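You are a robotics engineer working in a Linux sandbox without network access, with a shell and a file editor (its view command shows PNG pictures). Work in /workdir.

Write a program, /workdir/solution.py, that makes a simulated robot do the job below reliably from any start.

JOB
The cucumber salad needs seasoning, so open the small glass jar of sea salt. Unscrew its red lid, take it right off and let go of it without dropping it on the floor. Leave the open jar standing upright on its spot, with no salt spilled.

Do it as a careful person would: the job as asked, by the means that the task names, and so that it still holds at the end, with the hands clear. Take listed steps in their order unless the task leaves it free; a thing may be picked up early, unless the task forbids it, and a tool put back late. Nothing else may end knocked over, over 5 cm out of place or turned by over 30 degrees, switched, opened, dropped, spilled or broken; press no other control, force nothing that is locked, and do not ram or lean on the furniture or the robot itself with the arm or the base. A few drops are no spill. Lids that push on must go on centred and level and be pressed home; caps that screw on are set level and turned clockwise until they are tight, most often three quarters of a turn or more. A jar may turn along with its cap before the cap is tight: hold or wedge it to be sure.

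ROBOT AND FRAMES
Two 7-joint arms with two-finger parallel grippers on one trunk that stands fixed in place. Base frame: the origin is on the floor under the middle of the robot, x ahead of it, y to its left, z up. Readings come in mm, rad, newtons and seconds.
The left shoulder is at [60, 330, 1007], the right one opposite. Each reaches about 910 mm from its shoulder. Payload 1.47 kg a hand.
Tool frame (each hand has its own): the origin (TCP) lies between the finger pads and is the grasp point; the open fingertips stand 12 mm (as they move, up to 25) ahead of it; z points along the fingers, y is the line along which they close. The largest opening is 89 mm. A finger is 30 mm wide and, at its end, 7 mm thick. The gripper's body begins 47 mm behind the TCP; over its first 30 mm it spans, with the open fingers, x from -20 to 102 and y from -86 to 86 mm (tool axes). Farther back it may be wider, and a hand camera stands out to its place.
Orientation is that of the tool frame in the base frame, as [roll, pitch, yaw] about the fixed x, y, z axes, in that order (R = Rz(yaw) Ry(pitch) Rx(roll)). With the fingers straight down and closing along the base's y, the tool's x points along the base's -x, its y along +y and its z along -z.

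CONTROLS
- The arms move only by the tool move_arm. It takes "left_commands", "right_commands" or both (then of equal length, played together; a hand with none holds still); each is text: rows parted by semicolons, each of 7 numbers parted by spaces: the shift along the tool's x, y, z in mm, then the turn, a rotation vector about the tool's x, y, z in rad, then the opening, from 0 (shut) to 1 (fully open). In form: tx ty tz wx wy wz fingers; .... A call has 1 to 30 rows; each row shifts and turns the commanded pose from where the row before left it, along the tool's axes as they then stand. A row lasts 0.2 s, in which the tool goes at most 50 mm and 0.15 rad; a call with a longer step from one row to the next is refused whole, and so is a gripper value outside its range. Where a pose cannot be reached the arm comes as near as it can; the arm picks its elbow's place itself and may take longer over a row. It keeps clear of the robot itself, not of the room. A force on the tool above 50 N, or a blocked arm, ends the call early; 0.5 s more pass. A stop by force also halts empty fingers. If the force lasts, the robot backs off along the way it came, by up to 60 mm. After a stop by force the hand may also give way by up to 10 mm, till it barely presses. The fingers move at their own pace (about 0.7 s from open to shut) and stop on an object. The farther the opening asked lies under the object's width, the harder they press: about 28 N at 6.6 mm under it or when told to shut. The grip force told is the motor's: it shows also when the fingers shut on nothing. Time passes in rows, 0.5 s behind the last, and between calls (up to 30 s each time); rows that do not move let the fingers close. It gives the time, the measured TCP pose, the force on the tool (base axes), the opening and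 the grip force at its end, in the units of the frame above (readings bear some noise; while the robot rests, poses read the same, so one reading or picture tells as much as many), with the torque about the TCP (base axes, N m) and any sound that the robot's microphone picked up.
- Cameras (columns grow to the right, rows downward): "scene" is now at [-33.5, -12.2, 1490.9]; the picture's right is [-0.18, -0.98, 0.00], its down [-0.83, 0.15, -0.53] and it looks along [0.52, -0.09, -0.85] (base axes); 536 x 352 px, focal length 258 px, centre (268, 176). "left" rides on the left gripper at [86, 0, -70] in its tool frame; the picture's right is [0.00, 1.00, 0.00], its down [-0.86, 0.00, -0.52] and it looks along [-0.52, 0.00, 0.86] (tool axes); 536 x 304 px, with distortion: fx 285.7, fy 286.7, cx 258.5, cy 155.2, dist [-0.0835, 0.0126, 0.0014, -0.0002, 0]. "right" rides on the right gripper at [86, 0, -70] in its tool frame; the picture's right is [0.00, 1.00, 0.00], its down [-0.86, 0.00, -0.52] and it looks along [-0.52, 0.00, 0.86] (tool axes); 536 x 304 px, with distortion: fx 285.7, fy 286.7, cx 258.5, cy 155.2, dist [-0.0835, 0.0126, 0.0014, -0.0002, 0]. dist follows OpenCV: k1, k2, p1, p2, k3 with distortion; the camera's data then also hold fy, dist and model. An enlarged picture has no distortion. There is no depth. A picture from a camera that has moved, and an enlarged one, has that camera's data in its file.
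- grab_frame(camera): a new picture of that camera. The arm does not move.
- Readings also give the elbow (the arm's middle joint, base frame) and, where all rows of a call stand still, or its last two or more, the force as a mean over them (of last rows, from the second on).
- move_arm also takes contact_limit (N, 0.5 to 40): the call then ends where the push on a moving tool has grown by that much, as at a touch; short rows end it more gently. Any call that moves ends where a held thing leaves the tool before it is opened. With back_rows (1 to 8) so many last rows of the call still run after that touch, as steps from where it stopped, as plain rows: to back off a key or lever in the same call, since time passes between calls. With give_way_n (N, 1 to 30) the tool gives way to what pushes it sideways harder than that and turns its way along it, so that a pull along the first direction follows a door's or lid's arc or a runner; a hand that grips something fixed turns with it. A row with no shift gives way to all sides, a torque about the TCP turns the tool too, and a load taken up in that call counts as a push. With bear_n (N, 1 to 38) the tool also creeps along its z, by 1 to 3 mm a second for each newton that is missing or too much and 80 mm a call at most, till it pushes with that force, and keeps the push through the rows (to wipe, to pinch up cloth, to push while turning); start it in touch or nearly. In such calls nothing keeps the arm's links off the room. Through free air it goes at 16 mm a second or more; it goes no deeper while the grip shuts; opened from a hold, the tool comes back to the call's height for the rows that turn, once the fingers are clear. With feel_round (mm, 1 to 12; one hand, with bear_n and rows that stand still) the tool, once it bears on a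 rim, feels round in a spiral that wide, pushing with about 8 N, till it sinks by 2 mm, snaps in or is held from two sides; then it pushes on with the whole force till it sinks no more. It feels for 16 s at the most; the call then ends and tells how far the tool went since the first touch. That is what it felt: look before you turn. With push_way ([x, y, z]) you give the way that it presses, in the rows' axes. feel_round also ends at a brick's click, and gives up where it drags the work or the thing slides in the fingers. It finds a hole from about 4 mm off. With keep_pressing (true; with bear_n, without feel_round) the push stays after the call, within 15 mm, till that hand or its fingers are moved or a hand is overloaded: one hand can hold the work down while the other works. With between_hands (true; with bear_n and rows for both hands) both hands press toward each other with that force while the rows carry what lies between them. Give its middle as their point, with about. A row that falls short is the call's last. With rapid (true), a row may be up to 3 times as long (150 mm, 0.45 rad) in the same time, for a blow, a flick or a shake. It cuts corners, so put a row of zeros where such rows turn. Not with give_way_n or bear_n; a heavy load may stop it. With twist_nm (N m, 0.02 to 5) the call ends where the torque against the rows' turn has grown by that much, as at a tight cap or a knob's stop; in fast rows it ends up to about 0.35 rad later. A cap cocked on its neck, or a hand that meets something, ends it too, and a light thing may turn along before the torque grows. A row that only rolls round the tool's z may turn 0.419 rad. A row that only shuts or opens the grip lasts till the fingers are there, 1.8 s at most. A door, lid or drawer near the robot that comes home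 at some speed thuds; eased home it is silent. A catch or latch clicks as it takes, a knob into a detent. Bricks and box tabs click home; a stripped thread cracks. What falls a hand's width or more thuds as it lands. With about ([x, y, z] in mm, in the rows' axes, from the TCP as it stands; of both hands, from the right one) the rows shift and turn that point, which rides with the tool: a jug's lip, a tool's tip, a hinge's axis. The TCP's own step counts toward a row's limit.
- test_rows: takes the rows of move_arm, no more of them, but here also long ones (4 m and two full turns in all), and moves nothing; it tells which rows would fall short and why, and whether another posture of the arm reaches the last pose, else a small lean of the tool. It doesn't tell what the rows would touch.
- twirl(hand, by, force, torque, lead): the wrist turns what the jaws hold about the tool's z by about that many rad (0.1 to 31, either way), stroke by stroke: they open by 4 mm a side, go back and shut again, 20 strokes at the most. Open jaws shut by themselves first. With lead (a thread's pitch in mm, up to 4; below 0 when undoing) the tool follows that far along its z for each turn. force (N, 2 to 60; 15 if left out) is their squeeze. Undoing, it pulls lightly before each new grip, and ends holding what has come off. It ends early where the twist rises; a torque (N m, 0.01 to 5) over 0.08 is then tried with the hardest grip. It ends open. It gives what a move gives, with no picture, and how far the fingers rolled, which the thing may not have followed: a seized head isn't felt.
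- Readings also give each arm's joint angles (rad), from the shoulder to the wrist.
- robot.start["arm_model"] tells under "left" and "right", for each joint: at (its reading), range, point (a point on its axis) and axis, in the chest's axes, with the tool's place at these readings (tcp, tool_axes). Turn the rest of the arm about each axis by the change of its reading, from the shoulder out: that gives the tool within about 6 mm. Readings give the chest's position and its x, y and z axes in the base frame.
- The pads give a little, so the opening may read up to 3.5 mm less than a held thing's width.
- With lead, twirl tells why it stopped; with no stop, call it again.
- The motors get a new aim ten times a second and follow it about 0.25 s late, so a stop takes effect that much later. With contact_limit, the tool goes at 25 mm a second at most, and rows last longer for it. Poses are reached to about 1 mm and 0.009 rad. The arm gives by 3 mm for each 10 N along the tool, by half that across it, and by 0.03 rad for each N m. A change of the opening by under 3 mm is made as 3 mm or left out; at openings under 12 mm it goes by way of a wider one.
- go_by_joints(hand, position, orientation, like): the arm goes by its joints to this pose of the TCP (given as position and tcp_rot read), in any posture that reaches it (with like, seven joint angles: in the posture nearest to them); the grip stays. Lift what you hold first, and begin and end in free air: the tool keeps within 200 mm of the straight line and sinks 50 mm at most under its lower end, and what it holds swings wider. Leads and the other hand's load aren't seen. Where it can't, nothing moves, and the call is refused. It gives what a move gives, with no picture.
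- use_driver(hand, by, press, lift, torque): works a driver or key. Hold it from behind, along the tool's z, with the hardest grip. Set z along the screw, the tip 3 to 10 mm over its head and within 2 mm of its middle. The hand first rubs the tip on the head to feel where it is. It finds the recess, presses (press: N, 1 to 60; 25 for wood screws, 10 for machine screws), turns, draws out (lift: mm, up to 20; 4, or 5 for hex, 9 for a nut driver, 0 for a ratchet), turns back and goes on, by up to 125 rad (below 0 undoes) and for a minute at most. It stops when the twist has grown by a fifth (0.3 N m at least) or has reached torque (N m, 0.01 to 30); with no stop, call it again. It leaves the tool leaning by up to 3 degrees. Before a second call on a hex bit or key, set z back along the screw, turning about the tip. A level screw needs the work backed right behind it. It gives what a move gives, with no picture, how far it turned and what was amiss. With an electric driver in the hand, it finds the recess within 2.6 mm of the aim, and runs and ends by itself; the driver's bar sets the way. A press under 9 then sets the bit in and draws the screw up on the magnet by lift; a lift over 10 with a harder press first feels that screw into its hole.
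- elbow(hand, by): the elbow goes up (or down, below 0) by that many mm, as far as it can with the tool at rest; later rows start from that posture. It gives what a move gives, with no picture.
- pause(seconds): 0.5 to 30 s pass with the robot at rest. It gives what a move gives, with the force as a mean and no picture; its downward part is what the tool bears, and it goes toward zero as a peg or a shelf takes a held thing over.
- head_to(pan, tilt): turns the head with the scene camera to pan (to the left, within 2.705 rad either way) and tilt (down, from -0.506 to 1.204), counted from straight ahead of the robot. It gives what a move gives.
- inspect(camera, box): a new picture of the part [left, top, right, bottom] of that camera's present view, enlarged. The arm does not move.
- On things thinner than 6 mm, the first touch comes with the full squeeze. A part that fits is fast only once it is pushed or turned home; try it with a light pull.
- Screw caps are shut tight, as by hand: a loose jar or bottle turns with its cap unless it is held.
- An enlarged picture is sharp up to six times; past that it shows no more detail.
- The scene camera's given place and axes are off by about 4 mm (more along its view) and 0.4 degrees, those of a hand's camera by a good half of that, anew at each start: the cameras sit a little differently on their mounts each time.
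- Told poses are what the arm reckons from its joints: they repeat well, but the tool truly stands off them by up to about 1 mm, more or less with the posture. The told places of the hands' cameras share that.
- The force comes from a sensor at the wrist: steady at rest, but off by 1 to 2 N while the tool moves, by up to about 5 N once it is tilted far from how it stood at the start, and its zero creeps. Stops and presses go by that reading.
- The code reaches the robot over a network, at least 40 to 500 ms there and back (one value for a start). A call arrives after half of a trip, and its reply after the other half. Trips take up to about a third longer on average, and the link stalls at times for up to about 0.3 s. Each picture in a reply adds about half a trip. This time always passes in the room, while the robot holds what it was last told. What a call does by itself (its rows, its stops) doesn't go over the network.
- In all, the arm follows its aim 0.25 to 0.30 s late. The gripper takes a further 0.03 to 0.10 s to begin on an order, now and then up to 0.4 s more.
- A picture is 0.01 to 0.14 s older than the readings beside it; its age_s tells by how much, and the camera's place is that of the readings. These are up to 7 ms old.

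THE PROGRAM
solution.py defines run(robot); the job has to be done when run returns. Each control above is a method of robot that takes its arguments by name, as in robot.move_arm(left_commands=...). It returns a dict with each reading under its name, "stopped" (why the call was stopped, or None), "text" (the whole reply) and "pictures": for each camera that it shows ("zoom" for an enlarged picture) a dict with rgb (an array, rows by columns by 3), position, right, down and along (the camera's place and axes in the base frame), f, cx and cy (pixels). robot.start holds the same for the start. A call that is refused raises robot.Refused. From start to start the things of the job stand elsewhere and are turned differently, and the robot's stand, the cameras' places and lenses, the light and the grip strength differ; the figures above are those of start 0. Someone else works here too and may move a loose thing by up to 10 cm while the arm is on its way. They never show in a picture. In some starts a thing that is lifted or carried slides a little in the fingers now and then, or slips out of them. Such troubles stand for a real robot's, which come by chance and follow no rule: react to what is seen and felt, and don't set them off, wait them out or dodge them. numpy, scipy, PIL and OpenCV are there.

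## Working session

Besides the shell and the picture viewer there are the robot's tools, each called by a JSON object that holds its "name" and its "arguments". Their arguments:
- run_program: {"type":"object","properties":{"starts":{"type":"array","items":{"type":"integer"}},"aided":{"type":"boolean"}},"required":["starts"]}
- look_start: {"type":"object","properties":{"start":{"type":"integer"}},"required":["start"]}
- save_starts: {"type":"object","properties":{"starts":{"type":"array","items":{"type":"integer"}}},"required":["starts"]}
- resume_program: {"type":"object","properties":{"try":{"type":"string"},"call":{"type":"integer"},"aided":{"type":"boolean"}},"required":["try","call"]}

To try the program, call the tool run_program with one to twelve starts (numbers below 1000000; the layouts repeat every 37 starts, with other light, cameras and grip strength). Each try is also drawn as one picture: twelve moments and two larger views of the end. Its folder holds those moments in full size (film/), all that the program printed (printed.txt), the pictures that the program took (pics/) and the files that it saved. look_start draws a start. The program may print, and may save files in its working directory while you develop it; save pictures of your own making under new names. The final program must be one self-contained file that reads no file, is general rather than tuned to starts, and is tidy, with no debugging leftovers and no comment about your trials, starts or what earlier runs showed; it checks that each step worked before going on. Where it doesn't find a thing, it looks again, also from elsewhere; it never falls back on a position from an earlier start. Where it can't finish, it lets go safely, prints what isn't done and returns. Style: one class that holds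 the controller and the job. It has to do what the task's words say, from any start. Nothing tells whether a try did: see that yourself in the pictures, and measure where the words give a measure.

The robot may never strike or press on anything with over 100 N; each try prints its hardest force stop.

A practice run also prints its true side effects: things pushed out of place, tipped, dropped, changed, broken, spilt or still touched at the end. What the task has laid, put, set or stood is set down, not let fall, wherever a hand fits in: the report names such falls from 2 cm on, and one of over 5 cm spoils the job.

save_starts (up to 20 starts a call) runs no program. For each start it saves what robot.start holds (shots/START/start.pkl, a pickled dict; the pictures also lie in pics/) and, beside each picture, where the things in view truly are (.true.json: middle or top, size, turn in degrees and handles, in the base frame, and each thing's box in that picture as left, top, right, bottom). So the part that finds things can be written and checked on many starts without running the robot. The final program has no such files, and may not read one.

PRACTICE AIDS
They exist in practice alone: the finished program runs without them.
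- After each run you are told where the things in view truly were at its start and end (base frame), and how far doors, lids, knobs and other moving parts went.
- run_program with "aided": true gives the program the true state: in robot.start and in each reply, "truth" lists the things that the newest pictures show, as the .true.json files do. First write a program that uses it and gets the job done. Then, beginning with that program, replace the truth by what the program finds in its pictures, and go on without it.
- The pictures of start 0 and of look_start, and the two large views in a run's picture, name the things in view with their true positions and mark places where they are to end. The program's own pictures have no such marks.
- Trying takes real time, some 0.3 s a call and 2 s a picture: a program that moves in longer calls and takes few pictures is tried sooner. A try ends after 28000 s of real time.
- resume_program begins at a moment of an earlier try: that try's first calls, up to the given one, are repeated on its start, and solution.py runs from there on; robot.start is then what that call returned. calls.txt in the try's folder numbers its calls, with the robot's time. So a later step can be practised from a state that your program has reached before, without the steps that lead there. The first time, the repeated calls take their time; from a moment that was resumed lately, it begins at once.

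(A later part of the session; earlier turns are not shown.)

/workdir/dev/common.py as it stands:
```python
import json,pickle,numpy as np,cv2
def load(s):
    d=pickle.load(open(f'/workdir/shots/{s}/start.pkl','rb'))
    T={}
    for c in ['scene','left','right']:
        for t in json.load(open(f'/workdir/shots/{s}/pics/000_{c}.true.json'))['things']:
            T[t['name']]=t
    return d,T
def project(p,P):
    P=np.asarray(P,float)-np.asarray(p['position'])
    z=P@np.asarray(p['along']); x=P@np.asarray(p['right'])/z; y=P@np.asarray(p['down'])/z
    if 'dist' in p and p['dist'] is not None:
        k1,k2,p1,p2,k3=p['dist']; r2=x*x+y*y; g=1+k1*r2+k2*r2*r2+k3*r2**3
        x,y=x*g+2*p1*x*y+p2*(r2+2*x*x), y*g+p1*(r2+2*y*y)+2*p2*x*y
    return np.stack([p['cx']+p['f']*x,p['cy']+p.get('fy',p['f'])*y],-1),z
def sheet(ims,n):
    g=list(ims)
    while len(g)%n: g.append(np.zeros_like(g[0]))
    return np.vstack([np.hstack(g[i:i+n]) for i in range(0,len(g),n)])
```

View /workdir/dev/ortho0.png

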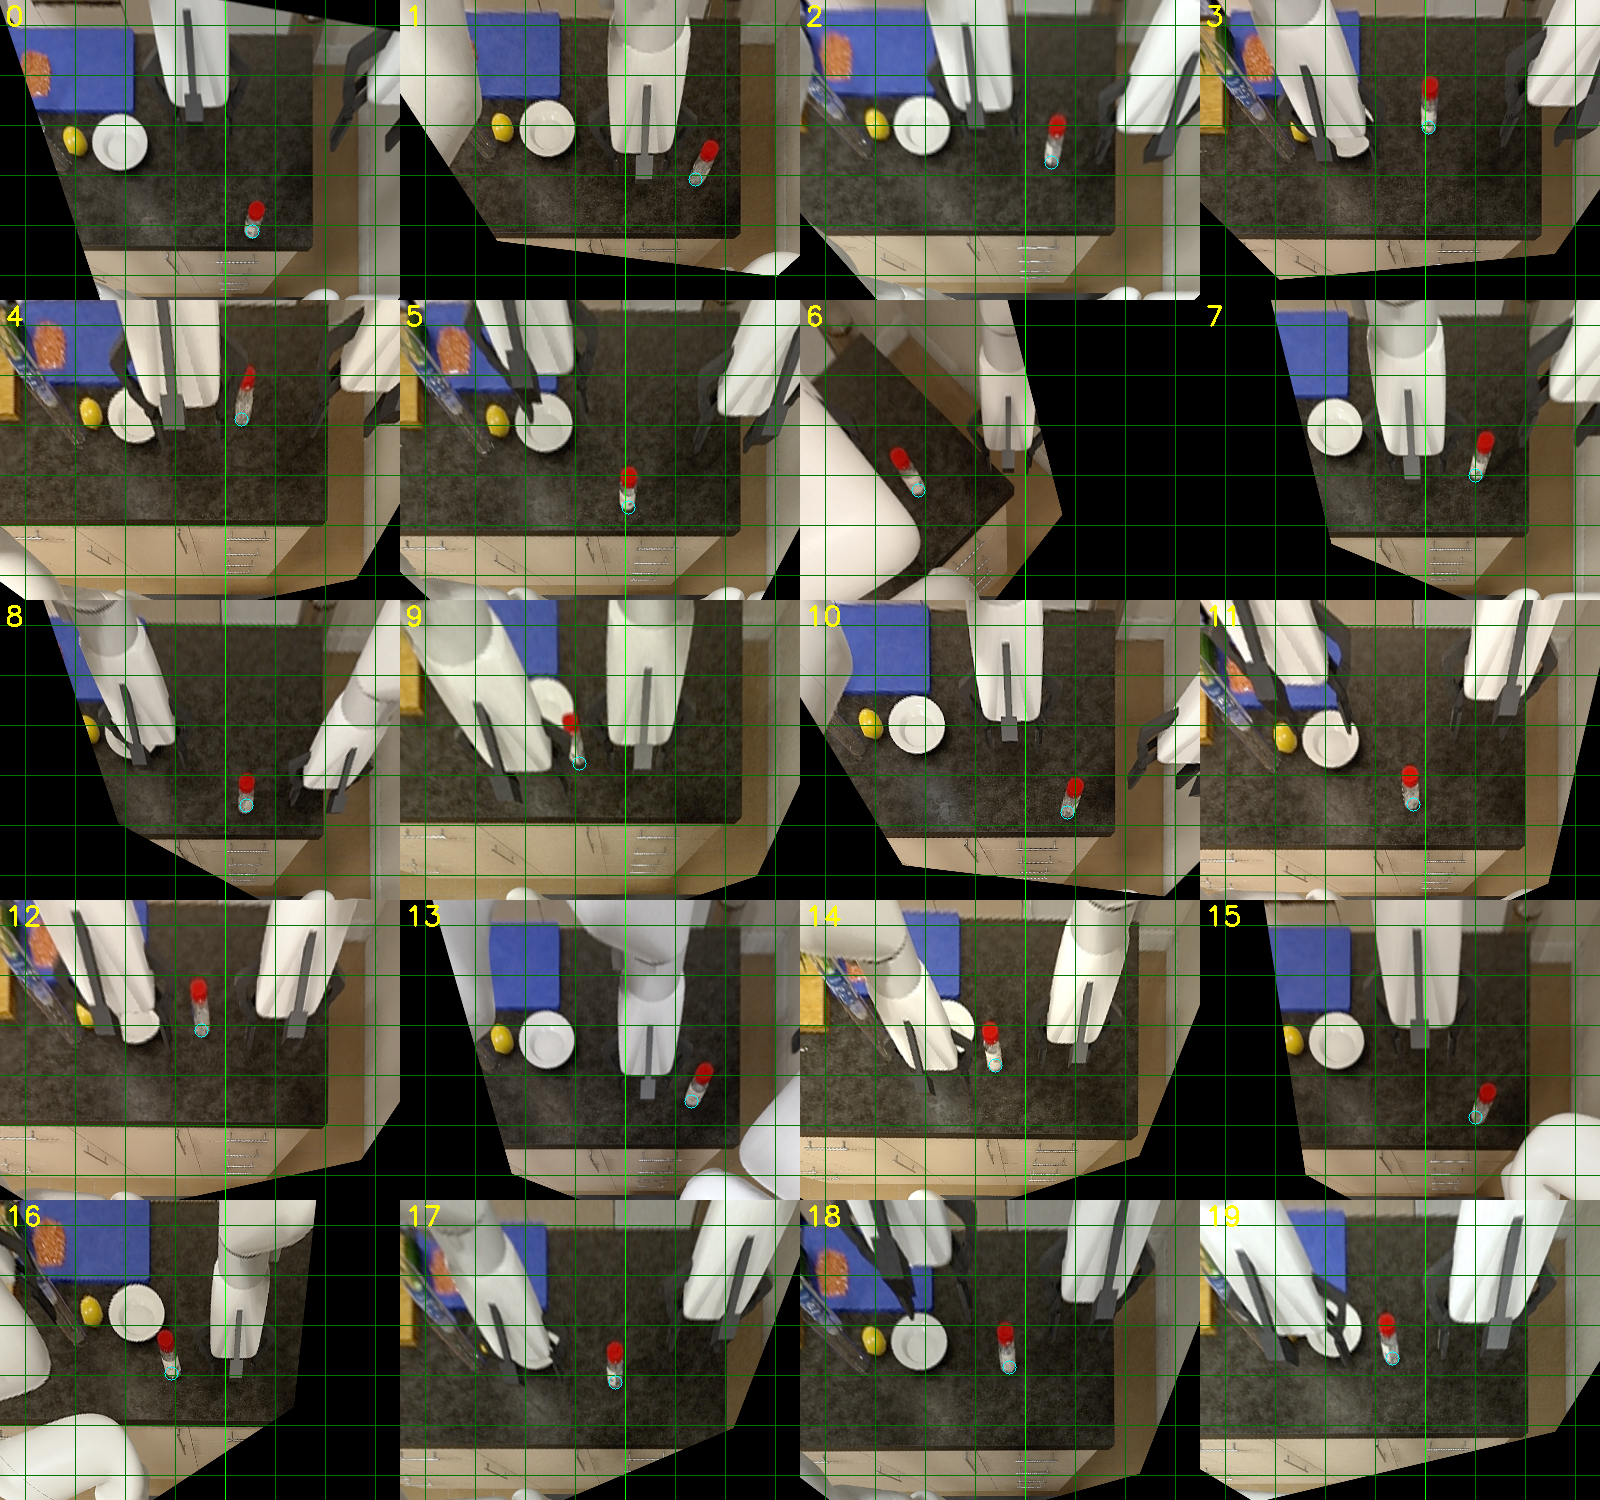

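View /workdir/dev/ortho1.png

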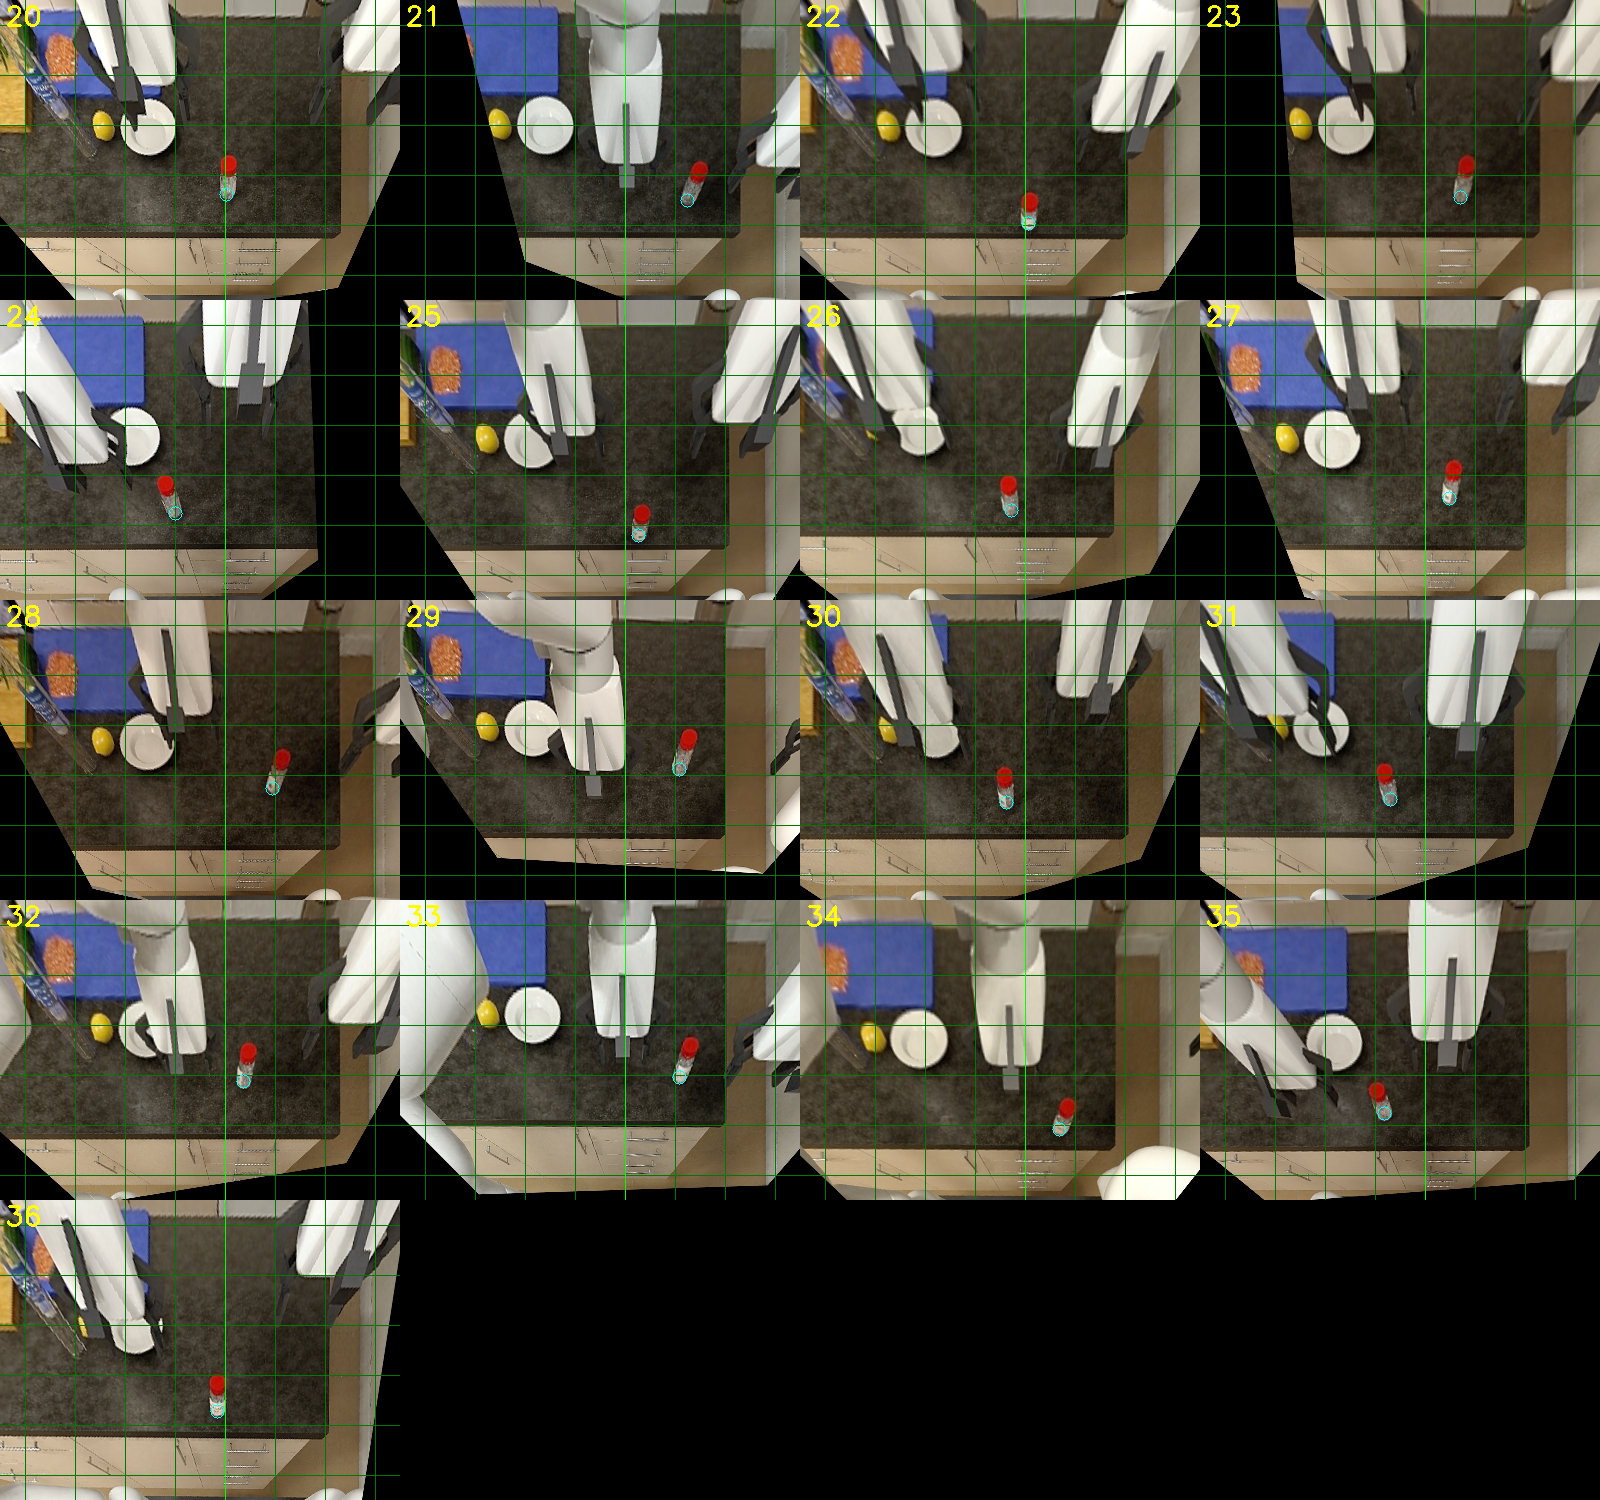

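```bash
cd /workdir/dev; cat > kin.py <<'E'
import numpy as np
from scipy.spatial.transform import Rotation as Rot
def rotm(a,t):
    a=a/np.linalg.norm(a); K=np.array([[0,-a[2],a[1]],[a[2],0,-a[0]],[-a[1],a[0],0]])
    return np.eye(3)+np.sin(t)*K+(1-np.cos(t))*K@K
class Arm:
    def __init__(s,st,side):
        m=st['arm_model'][side]; A=np.array(st['chest axes']).T; c=np.array(st['chest position'])
        s.q0=np.array(m['at']); s.rng=np.array(m['range'])
        s.pt=np.array(m['point'])@A.T+c; s.ax=np.array(m['axis'])@A.T
        s.tcp=A@np.array(m['tcp'])+c; s.R=A@np.array(m['tool_axes']).T
    def fk(s,q):
        R=np.eye(3); t=np.zeros(3); P=[];Ax=[]
        for i in range(7):
            P.append(R@s.pt[i]+t); Ax.append(R@s.ax[i])
            r=rotm(s.ax[i],q[i]-s.q0[i]); t=t+R@(s.pt[i]-r@s.pt[i]); R=R@r
        return R@s.tcp+t,R@s.R,np.array(P),np.array(Ax)
    def ik(s,p,R,q,it=100):
        q=np.array(q,float)
        for _ in range(it):
            t,Rt,P,Ax=s.fk(q)
            e=np.r_[(p-t)/300,Rot.from_matrix(R@Rt.T).as_rotvec()]
            if np.linalg.norm(e)<1e-3: return q,True
            J=np.vstack([np.cross(Ax,t-P).T/300,Ax.T])
            dq=J.T@np.linalg.solve(J@J.T+1e-3*np.eye(6),e)
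            dq*=min(1,0.3/np.abs(dq).max())
            q=np.clip(q+dq,s.rng[:,0]+.05,s.rng[:,1]-.05)
        return q,False
def side_R(head,tilt):
    z=np.array([np.cos(head)*np.cos(tilt),np.sin(head)*np.cos(tilt),-np.sin(tilt)])
    x=np.array([np.cos(head)*np.sin(tilt),np.sin(head)*np.sin(tilt),np.cos(tilt)])
    return np.stack([x,np.cross(z,x),z],1)
def down_R(cam):
    x=np.array([np.cos(cam),np.sin(cam),0]); z=np.array([0,0,-1.])
    return np.stack([x,np.cross(z,x),z],1)
E
python3 - <<'E'
from common import *; from kin import *
np.set_printoptions(precision=2,suppress=True,linewidth=200)
for s in range(37):
    d,T=load(s); c=np.array(T['salt jar']['centre'])
    print(s,c[:2],'dL %.0f dR %.0f'%(np.hypot(c[0]-60,c[1]-330),np.hypot(c[0]-60,c[1]+330)),np.array(d['left_joint angles']),np.array(d['right_joint angles']))
d,T=load(0)
for side in ['left','right']:
    a=Arm(d,side); print(side); 
    for v in a.fk(np.zeros(7)): print(v)
E
```

```text
0 [ 376. -111.] dL 543 dR 384 [ 0.65 -0.02  0.08  1.4   0.    1.76 -2.41] [ 1.17 -0.62 -0.41  1.65 -0.26  2.06 -2.43]
1 [ 583. -281.] dL 804 dR 525 [ 0.93  0.02  0.02  1.29  0.    1.83 -2.19] [-1.12 -0.41  0.47  1.81  0.18  1.71  2.48]
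2 [ 649. -105.] dL 732 dR 631 [ 0.6  -0.1   0.07  1.46  0.01  1.79 -2.48] [ 1.16 -0.53 -0.43  1.74 -0.22  1.89 -2.43]
3 [791. -12.] dL 807 dR 797 [ 0.91 -0.36 -0.28  1.7  -0.1   1.8  -2.51] [ 1.36 -0.43 -0.56  1.52 -0.24  1.99 -2.39]
4 [821. -65.] dL 857 dR 806 [ 0.5  -0.19  0.23  1.35  0.04  1.97 -2.39] [ 1.27 -0.42 -0.5   1.5  -0.22  2.   -2.43]
5 [472. -12.] dL 535 dR 520 [ 0.99 -0.23 -0.33  1.49 -0.08  1.87 -2.49] [ 1.16 -0.48 -0.43  1.72 -0.2   1.85 -2.43]
6 [537. 425.] dL 486 dR 893 [-1.04 -0.7   0.37  1.91  0.25  1.89  2.47] [ 0.73  0.17  0.18  1.36 -0.03  1.62 -2.24]
7 [ 598. -201.] dL 756 dR 553 [ 0.85 -0.11  0.05  1.5   0.01  1.75 -2.25] [ 1.19 -0.55 -0.43  1.58 -0.25  2.05 -2.44]
8 [479. -87.] dL 591 dR 484 [ 0.87 -0.28 -0.21  1.7  -0.06  1.71 -2.49] [ 1.16 -0.77 -0.43  2.04 -0.3   1.82 -2.37]
9 [646. 182.] dL 604 dR 778 [ 0.91 -0.63 -0.15  1.88 -0.09  1.89 -2.38] [ 0.8  -0.13  0.08  1.51  0.01  1.76 -2.26]
10 [ 450. -169.] dL 633 dR 422 [ 0.57  0.02  0.19  1.37 -0.    1.75 -2.38] [ 1.13 -0.76 -0.37  1.84 -0.28  2.   -2.41]
11 [484.  46.] dL 510 dR 567 [ 0.96 -0.4  -0.32  1.58 -0.13  1.94 -2.53] [ 0.74 -0.18 -0.09  1.53 -0.02  1.79 -2.5 ]
12 [780.  93.] dL 758 dR 835 [ 1.27 -0.39 -0.51  1.56 -0.2   1.92 -2.42] [ 0.57 -0.14  0.06  1.47  0.01  1.81 -2.5 ]
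13 [ 493. -266.] dL 737 dR 438 [ 0.92 -0.    0.07  1.49  0.    1.65 -2.15] [-1.13 -0.69  0.42  1.64  0.31  2.13  2.52]
14 [640. 119.] dL 617 dR 733 [ 0.78 -0.53 -0.22  1.96 -0.11  1.7  -2.57] [ 0.65 -0.18  0.01  1.65  0.    1.67 -2.48]
15 [ 429. -203.] dL 648 dR 390 [ 0.86 -0.04  0.06  1.36  0.    1.82 -2.22] [-1.36 -0.46  0.65  1.57  0.29  1.94  2.48]
16 [607. 215.] dL 559 dR 772 [-1.49 -0.38  0.87  1.54  0.29  1.84  2.56] [ 0.73  0.02  0.07  1.53 -0.    1.58 -2.34]
17 [570.  38.] dL 588 dR 629 [ 1.03 -0.57 -0.36  1.87 -0.2   1.81 -2.47] [ 1.01 -0.26 -0.34  1.57 -0.09  1.82 -2.48]
18 [632.  64.] dL 631 dR 695 [ 0.96 -0.25 -0.33  1.41 -0.09  1.97 -2.53] [ 0.65 -0.16 -0.02  1.48 -0.    1.82 -2.51]
19 [666. 130.] dL 638 dR 761 [ 1.4  -0.6  -0.53  1.66 -0.32  2.   -2.33] [ 0.7  -0.17  0.08  1.35  0.02  1.96 -2.35]
20 [524.  -5.] dL 572 dR 566 [ 1.03 -0.23 -0.36  1.47 -0.08  1.89 -2.49] [ 1.36 -0.41 -0.56  1.46 -0.24  2.02 -2.4 ]
21 [ 500. -248.] dL 726 dR 448 [ 0.88 -0.08  0.05  1.52  0.01  1.7  -2.21] [ 1.23 -0.84 -0.39  1.88 -0.33  2.04 -2.34]
22 [406. -13.] dL 487 dR 469 [ 1.07 -0.23 -0.4   1.4  -0.09  1.95 -2.5 ] [ 1.19 -0.4  -0.46  1.71 -0.18  1.8  -2.42]
23 [ 511. -142.] dL 653 dR 489 [ 0.5  -0.05  0.18  1.35  0.01  1.83 -2.46] [ 1.2  -0.56 -0.43  1.61 -0.25  2.03 -2.43]
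24 [446. 198.] dL 408 dR 654 [ 1.14 -0.83 -0.39  1.97 -0.3   1.95 -2.38] [ 0.85  0.    0.05  1.22  0.    1.92 -2.23]
25 [358. -54.] dL 486 dR 406 [ 0.7  -0.25 -0.07  1.73 -0.02  1.66 -2.51] [ 1.16 -0.49 -0.44  1.75 -0.21  1.84 -2.43]
26 [458.  55.] dL 484 dR 554 [ 1.   -0.44 -0.35  1.62 -0.15  1.93 -2.51] [ 1.01 -0.32 -0.33  1.76 -0.1   1.68 -2.46]
27 [505. -99.] dL 618 dR 501 [ 0.64 -0.1   0.02  1.42  0.    1.82 -2.48] [ 1.27 -0.43 -0.5   1.54 -0.22  1.98 -2.42]
28 [ 546. -191.] dL 712 dR 505 [ 0.61 -0.09  0.07  1.47  0.01  1.76 -2.46] [ 1.19 -0.75 -0.38  1.75 -0.3   2.09 -2.39]
29 [ 623. -218.] dL 786 dR 574 [ 0.7  -0.25  0.11  1.67  0.03  1.72 -2.33] [-1.17 -0.59  0.57  1.87  0.32  1.78  2.53]
30 [492.  74.] dL 502 dR 591 [ 1.01 -0.42 -0.35  1.67 -0.15  1.86 -2.49] [ 0.56 -0.1   0.08  1.39  0.01  1.85 -2.49]
31 [501. 138.] dL 481 dR 643 [ 1.   -0.52 -0.34  1.63 -0.19  2.   -2.52] [ 0.68 -0.14  0.15  1.38  0.02  1.89 -2.31]
32 [573. -74.] dL 653 dR 573 [ 0.88 -0.24 -0.21  1.74 -0.05  1.64 -2.46] [ 1.23 -0.49 -0.47  1.65 -0.23  1.93 -2.42]
33 [ 592. -219.] dL 764 dR 543 [ 0.69  0.03  0.09  1.41 -0.    1.7  -2.36] [ 1.15 -0.72 -0.39  1.82 -0.28  2.   -2.41]
34 [ 384. -139.] dL 570 dR 376 [ 0.72 -0.2   0.12  1.65  0.02  1.69 -2.29] [-1.27 -0.55  0.64  1.78  0.33  1.8   2.52]
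35 [445. 162.] dL 420 dR 625 [ 1.15 -0.83 -0.4   2.01 -0.31  1.91 -2.37] [ 0.78 -0.12  0.08  1.41  0.01  1.85 -2.28]
36 [453.  32.] dL 493 dR 534 [ 1.19 -0.54 -0.45  1.78 -0.24  1.85 -2.41] [ 0.98 -0.25 -0.31  1.53 -0.08  1.85 -2.49]
left
[ -40.86  329.9  1889.22]
[[-1. -0.  0.]
 [ 0. -1. -0.]
 [ 0. -0.  1.]]
[[  60.07  329.89 1006.9 ]
 [  60.07  329.89 1006.9 ]
 [  60.03  329.9  1299.86]
 [ 112.58  329.89 1299.91]
 [  35.16  329.91 1642.44]
 [  35.16  329.91 1642.44]
 [ -40.85  329.93 1739.42]]
[[ 0.  0. -1.]
 [ 0.  1.  0.]
 [-0.  0. -1.]
 [ 0.  1.  0.]
 [-0.  0. -1.]
 [ 0.  1.  0.]
 [-0.  0. -1.]]
right
[ -41.12 -329.93 1889.33]
[[-1. -0.  0.]
 [ 0. -1.  0.]
 [ 0.  0.  1.]]
[[  59.93 -330.11 1006.9 ]
 [  59.93 -330.11 1006.9 ]
 [  59.96 -330.14 1299.87]
 [ 112.4  -330.15 1299.88]
 [  34.86 -330.1  1642.43]
 [  34.86 -330.1  1642.43]
 [ -41.15 -330.01 1739.53]]
[[ 0.  0.  1.]
 [ 0.  1.  0.]
 [ 0.  0.  1.]
 [ 0.  1.  0.]
 [ 0.  0.  1.]
 [ 0.  1. -0.]
 [ 0.  0.  1.]]
```

```bash
cd /workdir/dev; python3 - <<'E'
from common import *; from kin import *
np.set_printoptions(precision=2,suppress=True,linewidth=200)
d,T=load(5); a=Arm(d,'right'); rng=np.random.default_rng(0)
print(d['right_joint angles'])
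for c in [(472,-12),(821,-65),(646,182)]:
  rad=np.degrees(np.arctan2(c[1]+330,c[0]-60))
  for dh in [0,20,40,60]:
    R=side_R(np.radians(rad+dh),np.radians(10)); p=np.r_[c,962.]
    S=[]
    for k in range(60):
        q=np.array([np.radians(rad),0.3,0,1.8,0,0,0])+rng.uniform(-1,1,7)*[1,.7,1,.5,3,1.5,3]
        q,ok=a.ik(p,R,np.clip(q,a.rng[:,0],a.rng[:,1]),40)
        if ok:
            t,_,P,_=a.fk(q)
            if P[3,2]>1100 and abs(q[2])<1.6 and q[3]>.45: S.append((P[4,2],q,P[3],P[4]))
    S.sort(key=lambda s:-s[0])
    print(c,'head',round(rad+dh),len(S))
    for s in S[::max(1,len(S)//5)]: print('    ',s[1],s[2].round(),s[3].round())
E
```

```text
[1.157, -0.478, -0.435, 1.721, -0.202, 1.854, -2.433]
(472, -12) head 38 19
     [ 1.83  1.2  -1.42  2.65 -0.16 -1.38  1.2 ] [  39.  -50. 1106.] [ 319. -219.  978.]
     [ 1.39  0.49 -0.8   2.68 -0.06 -1.3   0.36] [ 128. -169. 1248.] [ 286. -189.  935.]
     [ 0.11  0.42  0.59  2.68  0.04 -1.3  -0.24] [ 216. -284. 1256.] [ 258. -154.  932.]
     [ 0.37  0.37  0.31  2.68  0.02 -1.29 -0.11] [ 197. -259. 1261.] [ 264. -162.  931.]
     [ 0.41  0.37  0.27  2.68  0.02 -1.29 -0.1 ] [ 195. -257. 1262.] [ 265. -162.  931.]
     [ 0.54  0.36  0.13  2.68  0.01 -1.29 -0.05] [ 187. -246. 1263.] [ 267. -166.  930.]
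     [ 0.66  0.36 -0.01  2.68 -0.   -1.29  0.  ] [ 180. -237. 1263.] [ 269. -169.  930.]
(472, -12) head 58 42
     [ 1.64 -0.16 -1.15  2.56  2.44  0.77 -2.86] [ 110. -353. 1300.] [ 331. -195. 1077.]
     [ 0.62 -0.07 -0.13  2.57  2.44  0.86 -2.75] [  89. -318. 1303.] [ 324. -191. 1074.]
     [-0.72  0.78  1.14  2.66 -0.52 -0.91 -0.56] [ 259. -440. 1199.] [ 302. -205.  942.]
     [ 0.88  0.49 -0.58  2.53 -0.68 -1.41  0.33] [ 195. -212. 1245.] [ 356. -241.  934.]
     [ 0.55  0.42 -0.23  2.55 -0.7  -1.32  0.19] [ 208. -253. 1254.] [ 347. -236.  931.]
     [ 0.24  0.41  0.09  2.57 -0.7  -1.25  0.08] [ 218. -286. 1255.] [ 340. -232.  930.]
(472, -12) head 78 32
     [ 0.03  0.06  0.28  2.45  1.89  1.11 -2.54] [ 128. -314. 1296.] [ 380. -230. 1067.]
     [ 0.29  0.06  0.01  2.45  1.9   1.13 -2.54] [ 127. -309. 1296.] [ 380. -230. 1066.]
     [ 0.75  0.67 -0.63  2.21 -1.1  -1.58  0.49] [ 239. -207. 1211.] [ 452. -268.  939.]
     [ 0.26  0.55 -0.1   2.24 -1.25 -1.32  0.36] [ 253. -285. 1229.] [ 443. -267.  935.]
     [-0.15  0.57  0.33  2.26 -1.34 -1.13  0.28] [ 261. -343. 1227.] [ 438. -266.  933.]
     [-0.67  0.8   0.88  2.28 -1.5  -0.77  0.2 ] [ 268. -442. 1187.] [ 432. -265.  932.]
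(472, -12) head 98 22
     [ 0.72  0.3  -0.56  2.2   1.59  1.53 -2.44] [ 175. -267. 1274.] [ 455. -249. 1062.]
     [ 0.23  0.26 -0.04  2.2   1.52  1.4  -2.44] [ 182. -303. 1277.] [ 455. -249. 1062.]
     [-0.11  0.27  0.33  2.2   1.46  1.32 -2.44] [ 187. -327. 1276.] [ 454. -249. 1062.]
     [-0.49  0.99  0.84  1.74 -2.2  -0.96  0.84] [ 312. -419. 1139.] [ 561. -254.  955.]
     [-0.12  0.79  0.33  1.79 -1.82 -1.25  0.63] [ 303. -342. 1179.] [ 550. -257.  945.]
     [ 0.43  0.79 -0.35  1.8  -1.49 -1.61  0.6 ] [ 288. -245. 1179.] [ 548. -258.  943.]
(821, -65) head 19 34
     [-0.25  0.95  0.82  1.36 -2.94  0.4   2.32] [ 321. -358. 1147.] [ 618. -194. 1056.]
     [-0.02  1.04  0.66  1.48  0.17 -0.71 -0.68] [ 334. -303. 1119.] [ 566. -103.  947.]
     [ 0.14  0.96  0.35  1.49  0.09 -0.69 -0.35] [ 324. -275. 1133.] [ 571. -125.  935.]
     [ 0.2   0.95  0.23  1.49  0.06 -0.69 -0.23] [ 320. -264. 1136.] [ 574. -133.  932.]
     [ 0.24  0.94  0.17  1.49  0.05 -0.68 -0.17] [ 318. -259. 1137.] [ 575. -137.  931.]
     [ 0.38  0.94 -0.07  1.49 -0.02 -0.68  0.07] [ 310. -235. 1138.] [ 581. -154.  930.]
(821, -65) head 39 16
     [-0.12  0.88  0.62  1.3   2.16  0.3  -2.73] [ 314. -331. 1161.] [ 623. -187. 1073.]
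     [ 0.13  0.78  0.21  1.35  2.24  0.47 -2.53] [ 299. -287. 1179.] [ 613. -178. 1066.]
     [ 0.29  0.77 -0.02  1.38  2.29  0.55 -2.44] [ 291. -263. 1182.] [ 609. -174. 1062.]
     [ 0.44  0.78 -0.24  1.4   2.35  0.63 -2.35] [ 284. -238. 1180.] [ 605. -171. 1057.]
     [ 0.92  1.03 -0.99  1.47  2.6   0.91 -1.98] [ 256. -144. 1132.] [ 593. -161. 1034.]
     [ 0.01  1.08  0.2   1.2  -1.   -0.64  0.58] [ 342. -317. 1100.] [ 650. -258.  942.]
(821, -65) head 59 21
     [-0.07  0.91  0.39  1.23  1.56  0.71 -2.15] [ 322. -327. 1147.] [ 646. -235. 1046.]
     [-0.12  0.93  0.49  1.23  1.49  0.67 -2.15] [ 324. -337. 1144.] [ 645. -235. 1046.]
     [ 0.11  0.88  0.1   1.23  1.75  0.84 -2.14] [ 317. -298. 1153.] [ 645. -235. 1045.]
     [ 0.21  0.88 -0.08  1.24  1.85  0.92 -2.12] [ 314. -281. 1154.] [ 644. -235. 1044.]
     [ 0.49  0.95 -0.57  1.26  2.13  1.13 -2.04] [ 306. -230. 1142.] [ 641. -234. 1038.]
     [ 0.71  1.13 -1.    1.29  2.42  1.32 -1.9 ] [ 298. -183. 1107.] [ 637. -233. 1029.]
(821, -65) head 79 0
(646, 182) head 41 33
     [-0.04  0.96  0.99  1.53 -2.94  0.49  2.21] [ 319. -296. 1150.] [ 509.  -19. 1049.]
     [ 1.16  1.   -0.73  1.63 -0.16 -0.79  0.7 ] [ 200. -100. 1134.] [487. -21. 948.]
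     [ 0.38  0.94  0.56  1.64  0.12 -0.77 -0.52] [ 294. -208. 1145.] [429.  43. 940.]
     [ 0.9   0.88 -0.29  1.64 -0.06 -0.76  0.26] [ 232. -138. 1156.] [466.  -1. 933.]
     [ 0.83  0.86 -0.18  1.65 -0.04 -0.76  0.16] [ 240. -147. 1158.] [461.   4. 931.]
     [ 0.68  0.86  0.06  1.65  0.01 -0.76 -0.05] [ 257. -167. 1159.] [450.  17. 930.]
(646, 182) head 61 32
     [-0.05  1.05  1.1   1.35  2.34  0.11  3.  ] [ 329. -297. 1131.] [ 544.  -24. 1079.]
     [-0.05  1.05  1.1   1.35  2.34  0.11  3.  ] [ 329. -297. 1131.] [ 544.  -24. 1079.]
     [ 0.63  0.67  0.02  1.53  2.34  0.58 -2.52] [ 239. -197. 1204.] [ 495.   -0. 1066.]
     [ 0.82  1.06 -0.57  1.31 -0.71 -0.97  0.92] [ 271. -147. 1110.] [578. -67. 960.]
     [ 0.57  0.97 -0.13  1.37 -0.83 -0.83  0.65] [ 292. -188. 1128.] [564. -62. 945.]
     [ 0.06  1.08  0.73  1.54 -0.78 -0.52 -0.06] [ 334. -278. 1111.] [518. -40. 930.]
(646, 182) head 81 18
     [ 0.2   0.84  0.52  1.39  1.56  0.67 -2.24] [ 299. -256. 1168.] [ 551.  -41. 1051.]
     [ 0.3   0.81  0.35  1.39  1.66  0.76 -2.23] [ 289. -240. 1174.] [ 551.  -41. 1051.]
     [ 0.48  0.78  0.08  1.4   1.81  0.88 -2.21] [ 273. -214. 1179.] [ 550.  -41. 1050.]
     [ 0.62  0.78 -0.13  1.41  1.91  0.97 -2.19] [ 261. -194. 1179.] [ 549.  -41. 1048.]
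     [-0.08  1.06  1.04  1.42  1.11  0.38 -2.15] [ 331. -306. 1127.] [ 547.  -41. 1046.]
     [-0.14  1.15  1.17  1.44  0.91  0.3  -2.06] [ 340. -320. 1108.] [ 543.  -42. 1040.]
(646, 182) head 101 8
     [ 0.47  1.04 -0.06  0.96  1.56  1.3  -1.98] [ 311. -207. 1109.] [ 623.  -65. 1034.]
     [ 0.52  1.05 -0.18  0.96  1.65  1.35 -1.98] [ 307. -198. 1108.] [ 623.  -65. 1034.]
     [ 0.38  1.05  0.13  0.97  1.41  1.22 -1.97] [ 317. -220. 1109.] [ 623.  -65. 1034.]
     [ 0.35  1.05  0.18  0.97  1.37  1.2  -1.97] [ 319. -224. 1108.] [ 623.  -65. 1034.]
     [ 0.35  1.05  0.2   0.97  1.35  1.2  -1.97] [ 320. -225. 1108.] [ 623.  -65. 1034.]
     [ 0.29  1.06  0.33  0.97  1.25  1.15 -1.96] [ 324. -234. 1106.] [ 623.  -65. 1033.]
     [ 0.25  1.07  0.41  0.97  1.19  1.12 -1.95] [ 326. -240. 1104.] [ 623.  -65. 1032.]
     [ 0.24  1.08  0.44  0.98  1.15  1.1  -1.94] [ 328. -243. 1103.] [ 622.  -66. 1032.]
```

```bash
cd /workdir; cat > dev/base.py <<'E'
import numpy as np, cv2
from scipy.spatial.transform import Rotation as Rot
np.set_printoptions(precision=2,suppress=True,linewidth=200)
class Dev:
    def __init__(s,robot):
        s.r=robot; s.st=dict(robot.start); s.open={'left':1.,'right':1.}
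        s.arm={h:Arm(robot.start,h) for h in s.open} if 'arm_model' in robot.start else None
    def call(s,name,show=False,**k):
        o=getattr(s.r,name)(**k); s.st.update({a:b for a,b in o.items()})
        if show: print(name,'->',o['text'],'\nKEYS',list(o.keys()),list(o.get('pictures',{}).keys()))
        return o
    def pose(s,h): return np.array(s.st[h+'_position']),Rot.from_euler('xyz',s.st[h+'_tcp_rot']).as_matrix()
    def rows(s,h,p,R,step=40,ang=.14,op=None):
        p0,R0=s.pose(h); op=s.open[h] if op is None else op
        w=Rot.from_matrix(R0.T@R).as_rotvec(); n=int(max(1,np.ceil(np.linalg.norm(p-p0)/step),np.ceil(np.linalg.norm(w)/ang)))
        out=[]
        for i in range(n):
            Ri=R0@Rot.from_rotvec(w*i/n).as_matrix()
            out.append(' '.join('%.4f'%v for v in np.r_[Ri.T@(p-p0)/n,w/n,op]))
        return out
    def rep(s,h,tag=''):
        p,R=s.pose(h); t=s.st
        print(tag,'t=%.1f'%t['clock'],h,p,'q',np.array(t[h+'_joint angles']),'F',t[h+'_contact_force'],'T',t[h+'_ft_torque'],'w',t[h+'_grip_width'],t[h+'_grip_force'],'stop',t.get('stopped'))
    def go(s,h,p,R=None,step=40,ang=.14,op=None,show=False,**k):
        if R is None: R=s.pose(h)[1]
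        if op is not None: s.open[h]=op
        rows=s.rows(h,np.array(p,float),R,step,ang)
        for i in range(0,len(rows),30): o=s.call('move_arm',show,**{h+'_commands':'; '.join(rows[i:i+30])},**k)
        s.rep(h,'go'); return o
    def grip(s,h,op):
        s.open[h]=op; o=s.call('move_arm',**{h+'_commands':'0 0 0 0 0 0 %.3f'%op}); s.rep(h,'grip'); return o
    def joints(s,h,p,R,like,show=False):
        o=s.call('go_by_joints',show,hand=h,position=[float(v) for v in p],orientation=[float(v) for v in Rot.from_matrix(R).as_euler('xyz')],like=[float(v) for v in like]); s.rep(h,'joints'); return o
    def truth(s,name):
        t=s.st['truth']; t=t['things'] if isinstance(t,dict) else t
        return [x for x in t if x['name']==name][0]
    def zoom(s,cam,P,half):
        pic=s.call('grab_frame',camera=cam)['pictures'][cam]
        v=np.array(P)-pic['position']; z=v@pic['along']; u=pic['cx']+pic['f']*(v@pic['right'])/z; w=pic['cy']+pic['f']*(v@pic['down'])/z; r=half*pic['f']/z
        H,W=pic['rgb'].shape[:2]
        return s.call('inspect',True,camera=cam,box=[int(max(0,u-r*1.3)),int(max(0,w-r)),int(min(W,u+r*1.3)),int(min(H,w+r))])
E
cat > dev/e1.py <<'E'
def run(robot):
    d=Dev(robot); print(robot.start['truth'])
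    c=np.array(d.truth('salt jar')['centre'])
    d.zoom('scene',c,70)
    head=np.radians(78); R=side_R(head,np.radians(10)); dirn=np.array([np.cos(head),np.sin(head),0])
    p=np.r_[c[:2],962.]-dirn*5
    pre=p-dirn*110+[0,0,140]
    print(robot.test_rows(right_commands='; '.join(d.rows('right',pre,R,400,1.5))))
    print(robot.test_rows(right_commands='-600 0 0 0 0 0 1'))
    d.joints('right',pre,R,[0.29,0.06,0.01,2.45,1.9,1.13,-2.54],True)
    d.go('right',p-dirn*110,R,show=True)
    d.zoom('right',c,70)
    d.go('right',p,R,step=20)
    d.grip('right',0.)
    d.zoom('scene',p-dirn*100,220)
    Rt=down_R(np.radians(168))
    d.go('left',np.r_[c[:2],1130],Rt)
    d.zoom('left',c+[0,0,50],70)
    d.zoom('left',p-dirn*50+[0,0,50],90)
    d.go('left',np.r_[c[:2],1035],Rt,step=15)
    d.zoom('scene',c+[0,0,70],150)
    d.zoom('right',c+[0,0,50],50)
    for a in (-60,-30,30,60,90):
        print(a,robot.test_rows(left_commands='0 0 0 0 0 %f 0.66'%np.radians(a))['text'])
    d.grip('left',0.)
    d.zoom('scene',c+[0,0,70],100)
    d.call('grab_frame',camera='right')
    d.call('grab_frame',camera='left')
    print(d.st['truth'])
E
cat dev/kin.py dev/base.py dev/e1.py > solution.py
```

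```text
(no output)
```

{"name": "run_program", "arguments": {"starts": [5], "aided": true}}

```text
start 5: the program ran to its end; ended at 22 s after 32 calls; force stops 0; side effects: salt jar is still touched; salt jar/cap is still touched; picture: runs/003_start5/film.png
truly, at the start (base frame, mm): salt jar middle [472.0, -12.0, 971.0], turned -162.0 degrees; red lid middle [472.0, -12.0, 1019.0], turned -162.0 degrees
truly, at the end (base frame, mm): salt jar middle [473.0, -12.0, 972.0], turned -163.0 degrees; red lid middle [473.0, -12.0, 1019.0], turned -163.0 degrees; top end island unit drawer middle [607.0, -160.0, 788.0], slid to 0.0 (shut 0.0, open 475.0); second end island unit drawer middle [607.0, -160.0, 642.0], slid to 0.0 (shut 0.0, open 475.0); salad plate middle [753.0, 300.0, 932.0], turned -90.0 degrees
truly, parts that move: top end island unit drawer slides from 0 (shut) to 475 (open) mm: 0 at the start, 0 to 0 on the way, 0 at the end; second end island unit drawer slides from 0 (shut) to 475 (open) mm: 0 at the start, 0 to 0 on the way, 0 at the end
pect -> 2.53 times; it has an f, cx and cy of its own 
KEYS ['stopped', 'text', '2.53 times; it has an f, cx and cy of its own', 'truth', 'pictures'] ['zoom']
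go t=12.6 left [ 472.7  -12.4 1129.6] q [ 0.95  0.26 -0.33  1.26  0.09  1.63 -2.72] F [0.1, 0.2, -0.1] T [-0.03, 0.01, 0.01] w 88.8 0.0 stop None
inspect -> 1.47 times; it has an f, cx and cy of its own 
KEYS ['stopped', 'text', '1.47 times; it has an f, cx and cy of its own', 'truth', 'pictures'] ['zoom']
inspect -> 1.16 times; it has an f, cx and cy of its own 
KEYS ['stopped', 'text', '1.16 times; it has an f, cx and cy of its own', 'truth', 'pictures'] ['zoom']
go t=16.1 left [ 473.3   -9.7 1038.4] q [ 0.95  0.19 -0.3   1.61  0.07  1.34 -2.71] F [0.7, 4.1, 4.7] T [-0.36, 0.12, -0.01] w 88.8 0.1 stop None
inspect -> 3.52 times; it has an f, cx and cy of its own 
KEYS ['stopped', 'text', '3.52 times; it has an f, cx and cy of its own', 'truth', 'pictures'] ['zoom']
inspect -> 0.92 times; it has an f, cx and cy of its own 
KEYS ['stopped', 'text', '0.92 times; it has an f, cx and cy of its own', 'truth', 'pictures'] ['zoom']
-60 every row is in reach
-30 every row is in reach
30 every row is in reach
60 every row is in reach
90 left hand would fall short: row 1 (row 1: joint 7 at its end (1 is at the shoulder); short by 0.0 mm and 0.419 rad; another posture of the arm reaches the last pose)
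grip t=20.4 left [ 471.2  -11.7 1035.6] q [ 0.95  0.2  -0.29  1.61  0.07  1.34 -2.7 ] F [-1.4, -0.1, 0.3] T [-0.27, 0.12, 0.0] w 49.9 27.4 stop None
inspect -> 5.25 times; it has an f, cx and cy of its own 
KEYS ['stopped', 'text', '5.25 times; it has an f, cx and cy of its own', 'truth', 'pictures'] ['zoom']
[{'name': 'salt jar', 'centre': [473.0, -12.0, 972.0], 'size': [58.0, 58.0, 103.0], 'yaw': -163.0, 'tilt': 0, 'foot_top_z': [920.0, 1023.0]}, {'name': 'red lid', 'centre': [473.0, -12.0, 1019.0], 'size': [51.0, 51.0, 15.0], 'yaw': -163.0, 'tilt': 0, 'foot_top_z': [1011.0, 1027.0]}, {'name': 'top end island unit drawer', 'centre': [607.0, -160.0, 788.0], 'handles': [[362.0, -160.0, 806.0]], 'moves': 'slides', 'axis': [-1.0, 0.0, 0.0], 'now': 0.0, 'shut_open': [0.0, 475.0]}, {'name': 'second end island unit drawer', 'centre': [607.0, -160.0, 642.0], 'handles': [[362.0, -160.0, 660.0]], 'moves': 'slides', 'axis': [-1.0, 0.0, 0.0], 'now': 0.0, 'shut_open': [0.0, 475.0]}, {'name': 'salad plate', 'centre': [753.0, 300.0, 932.0], 'size': [210.0, 207.0, 25.0], 'yaw': -90.0, 'tilt': 0, 'foot_top_z': [920.0, 945.0]}]
```

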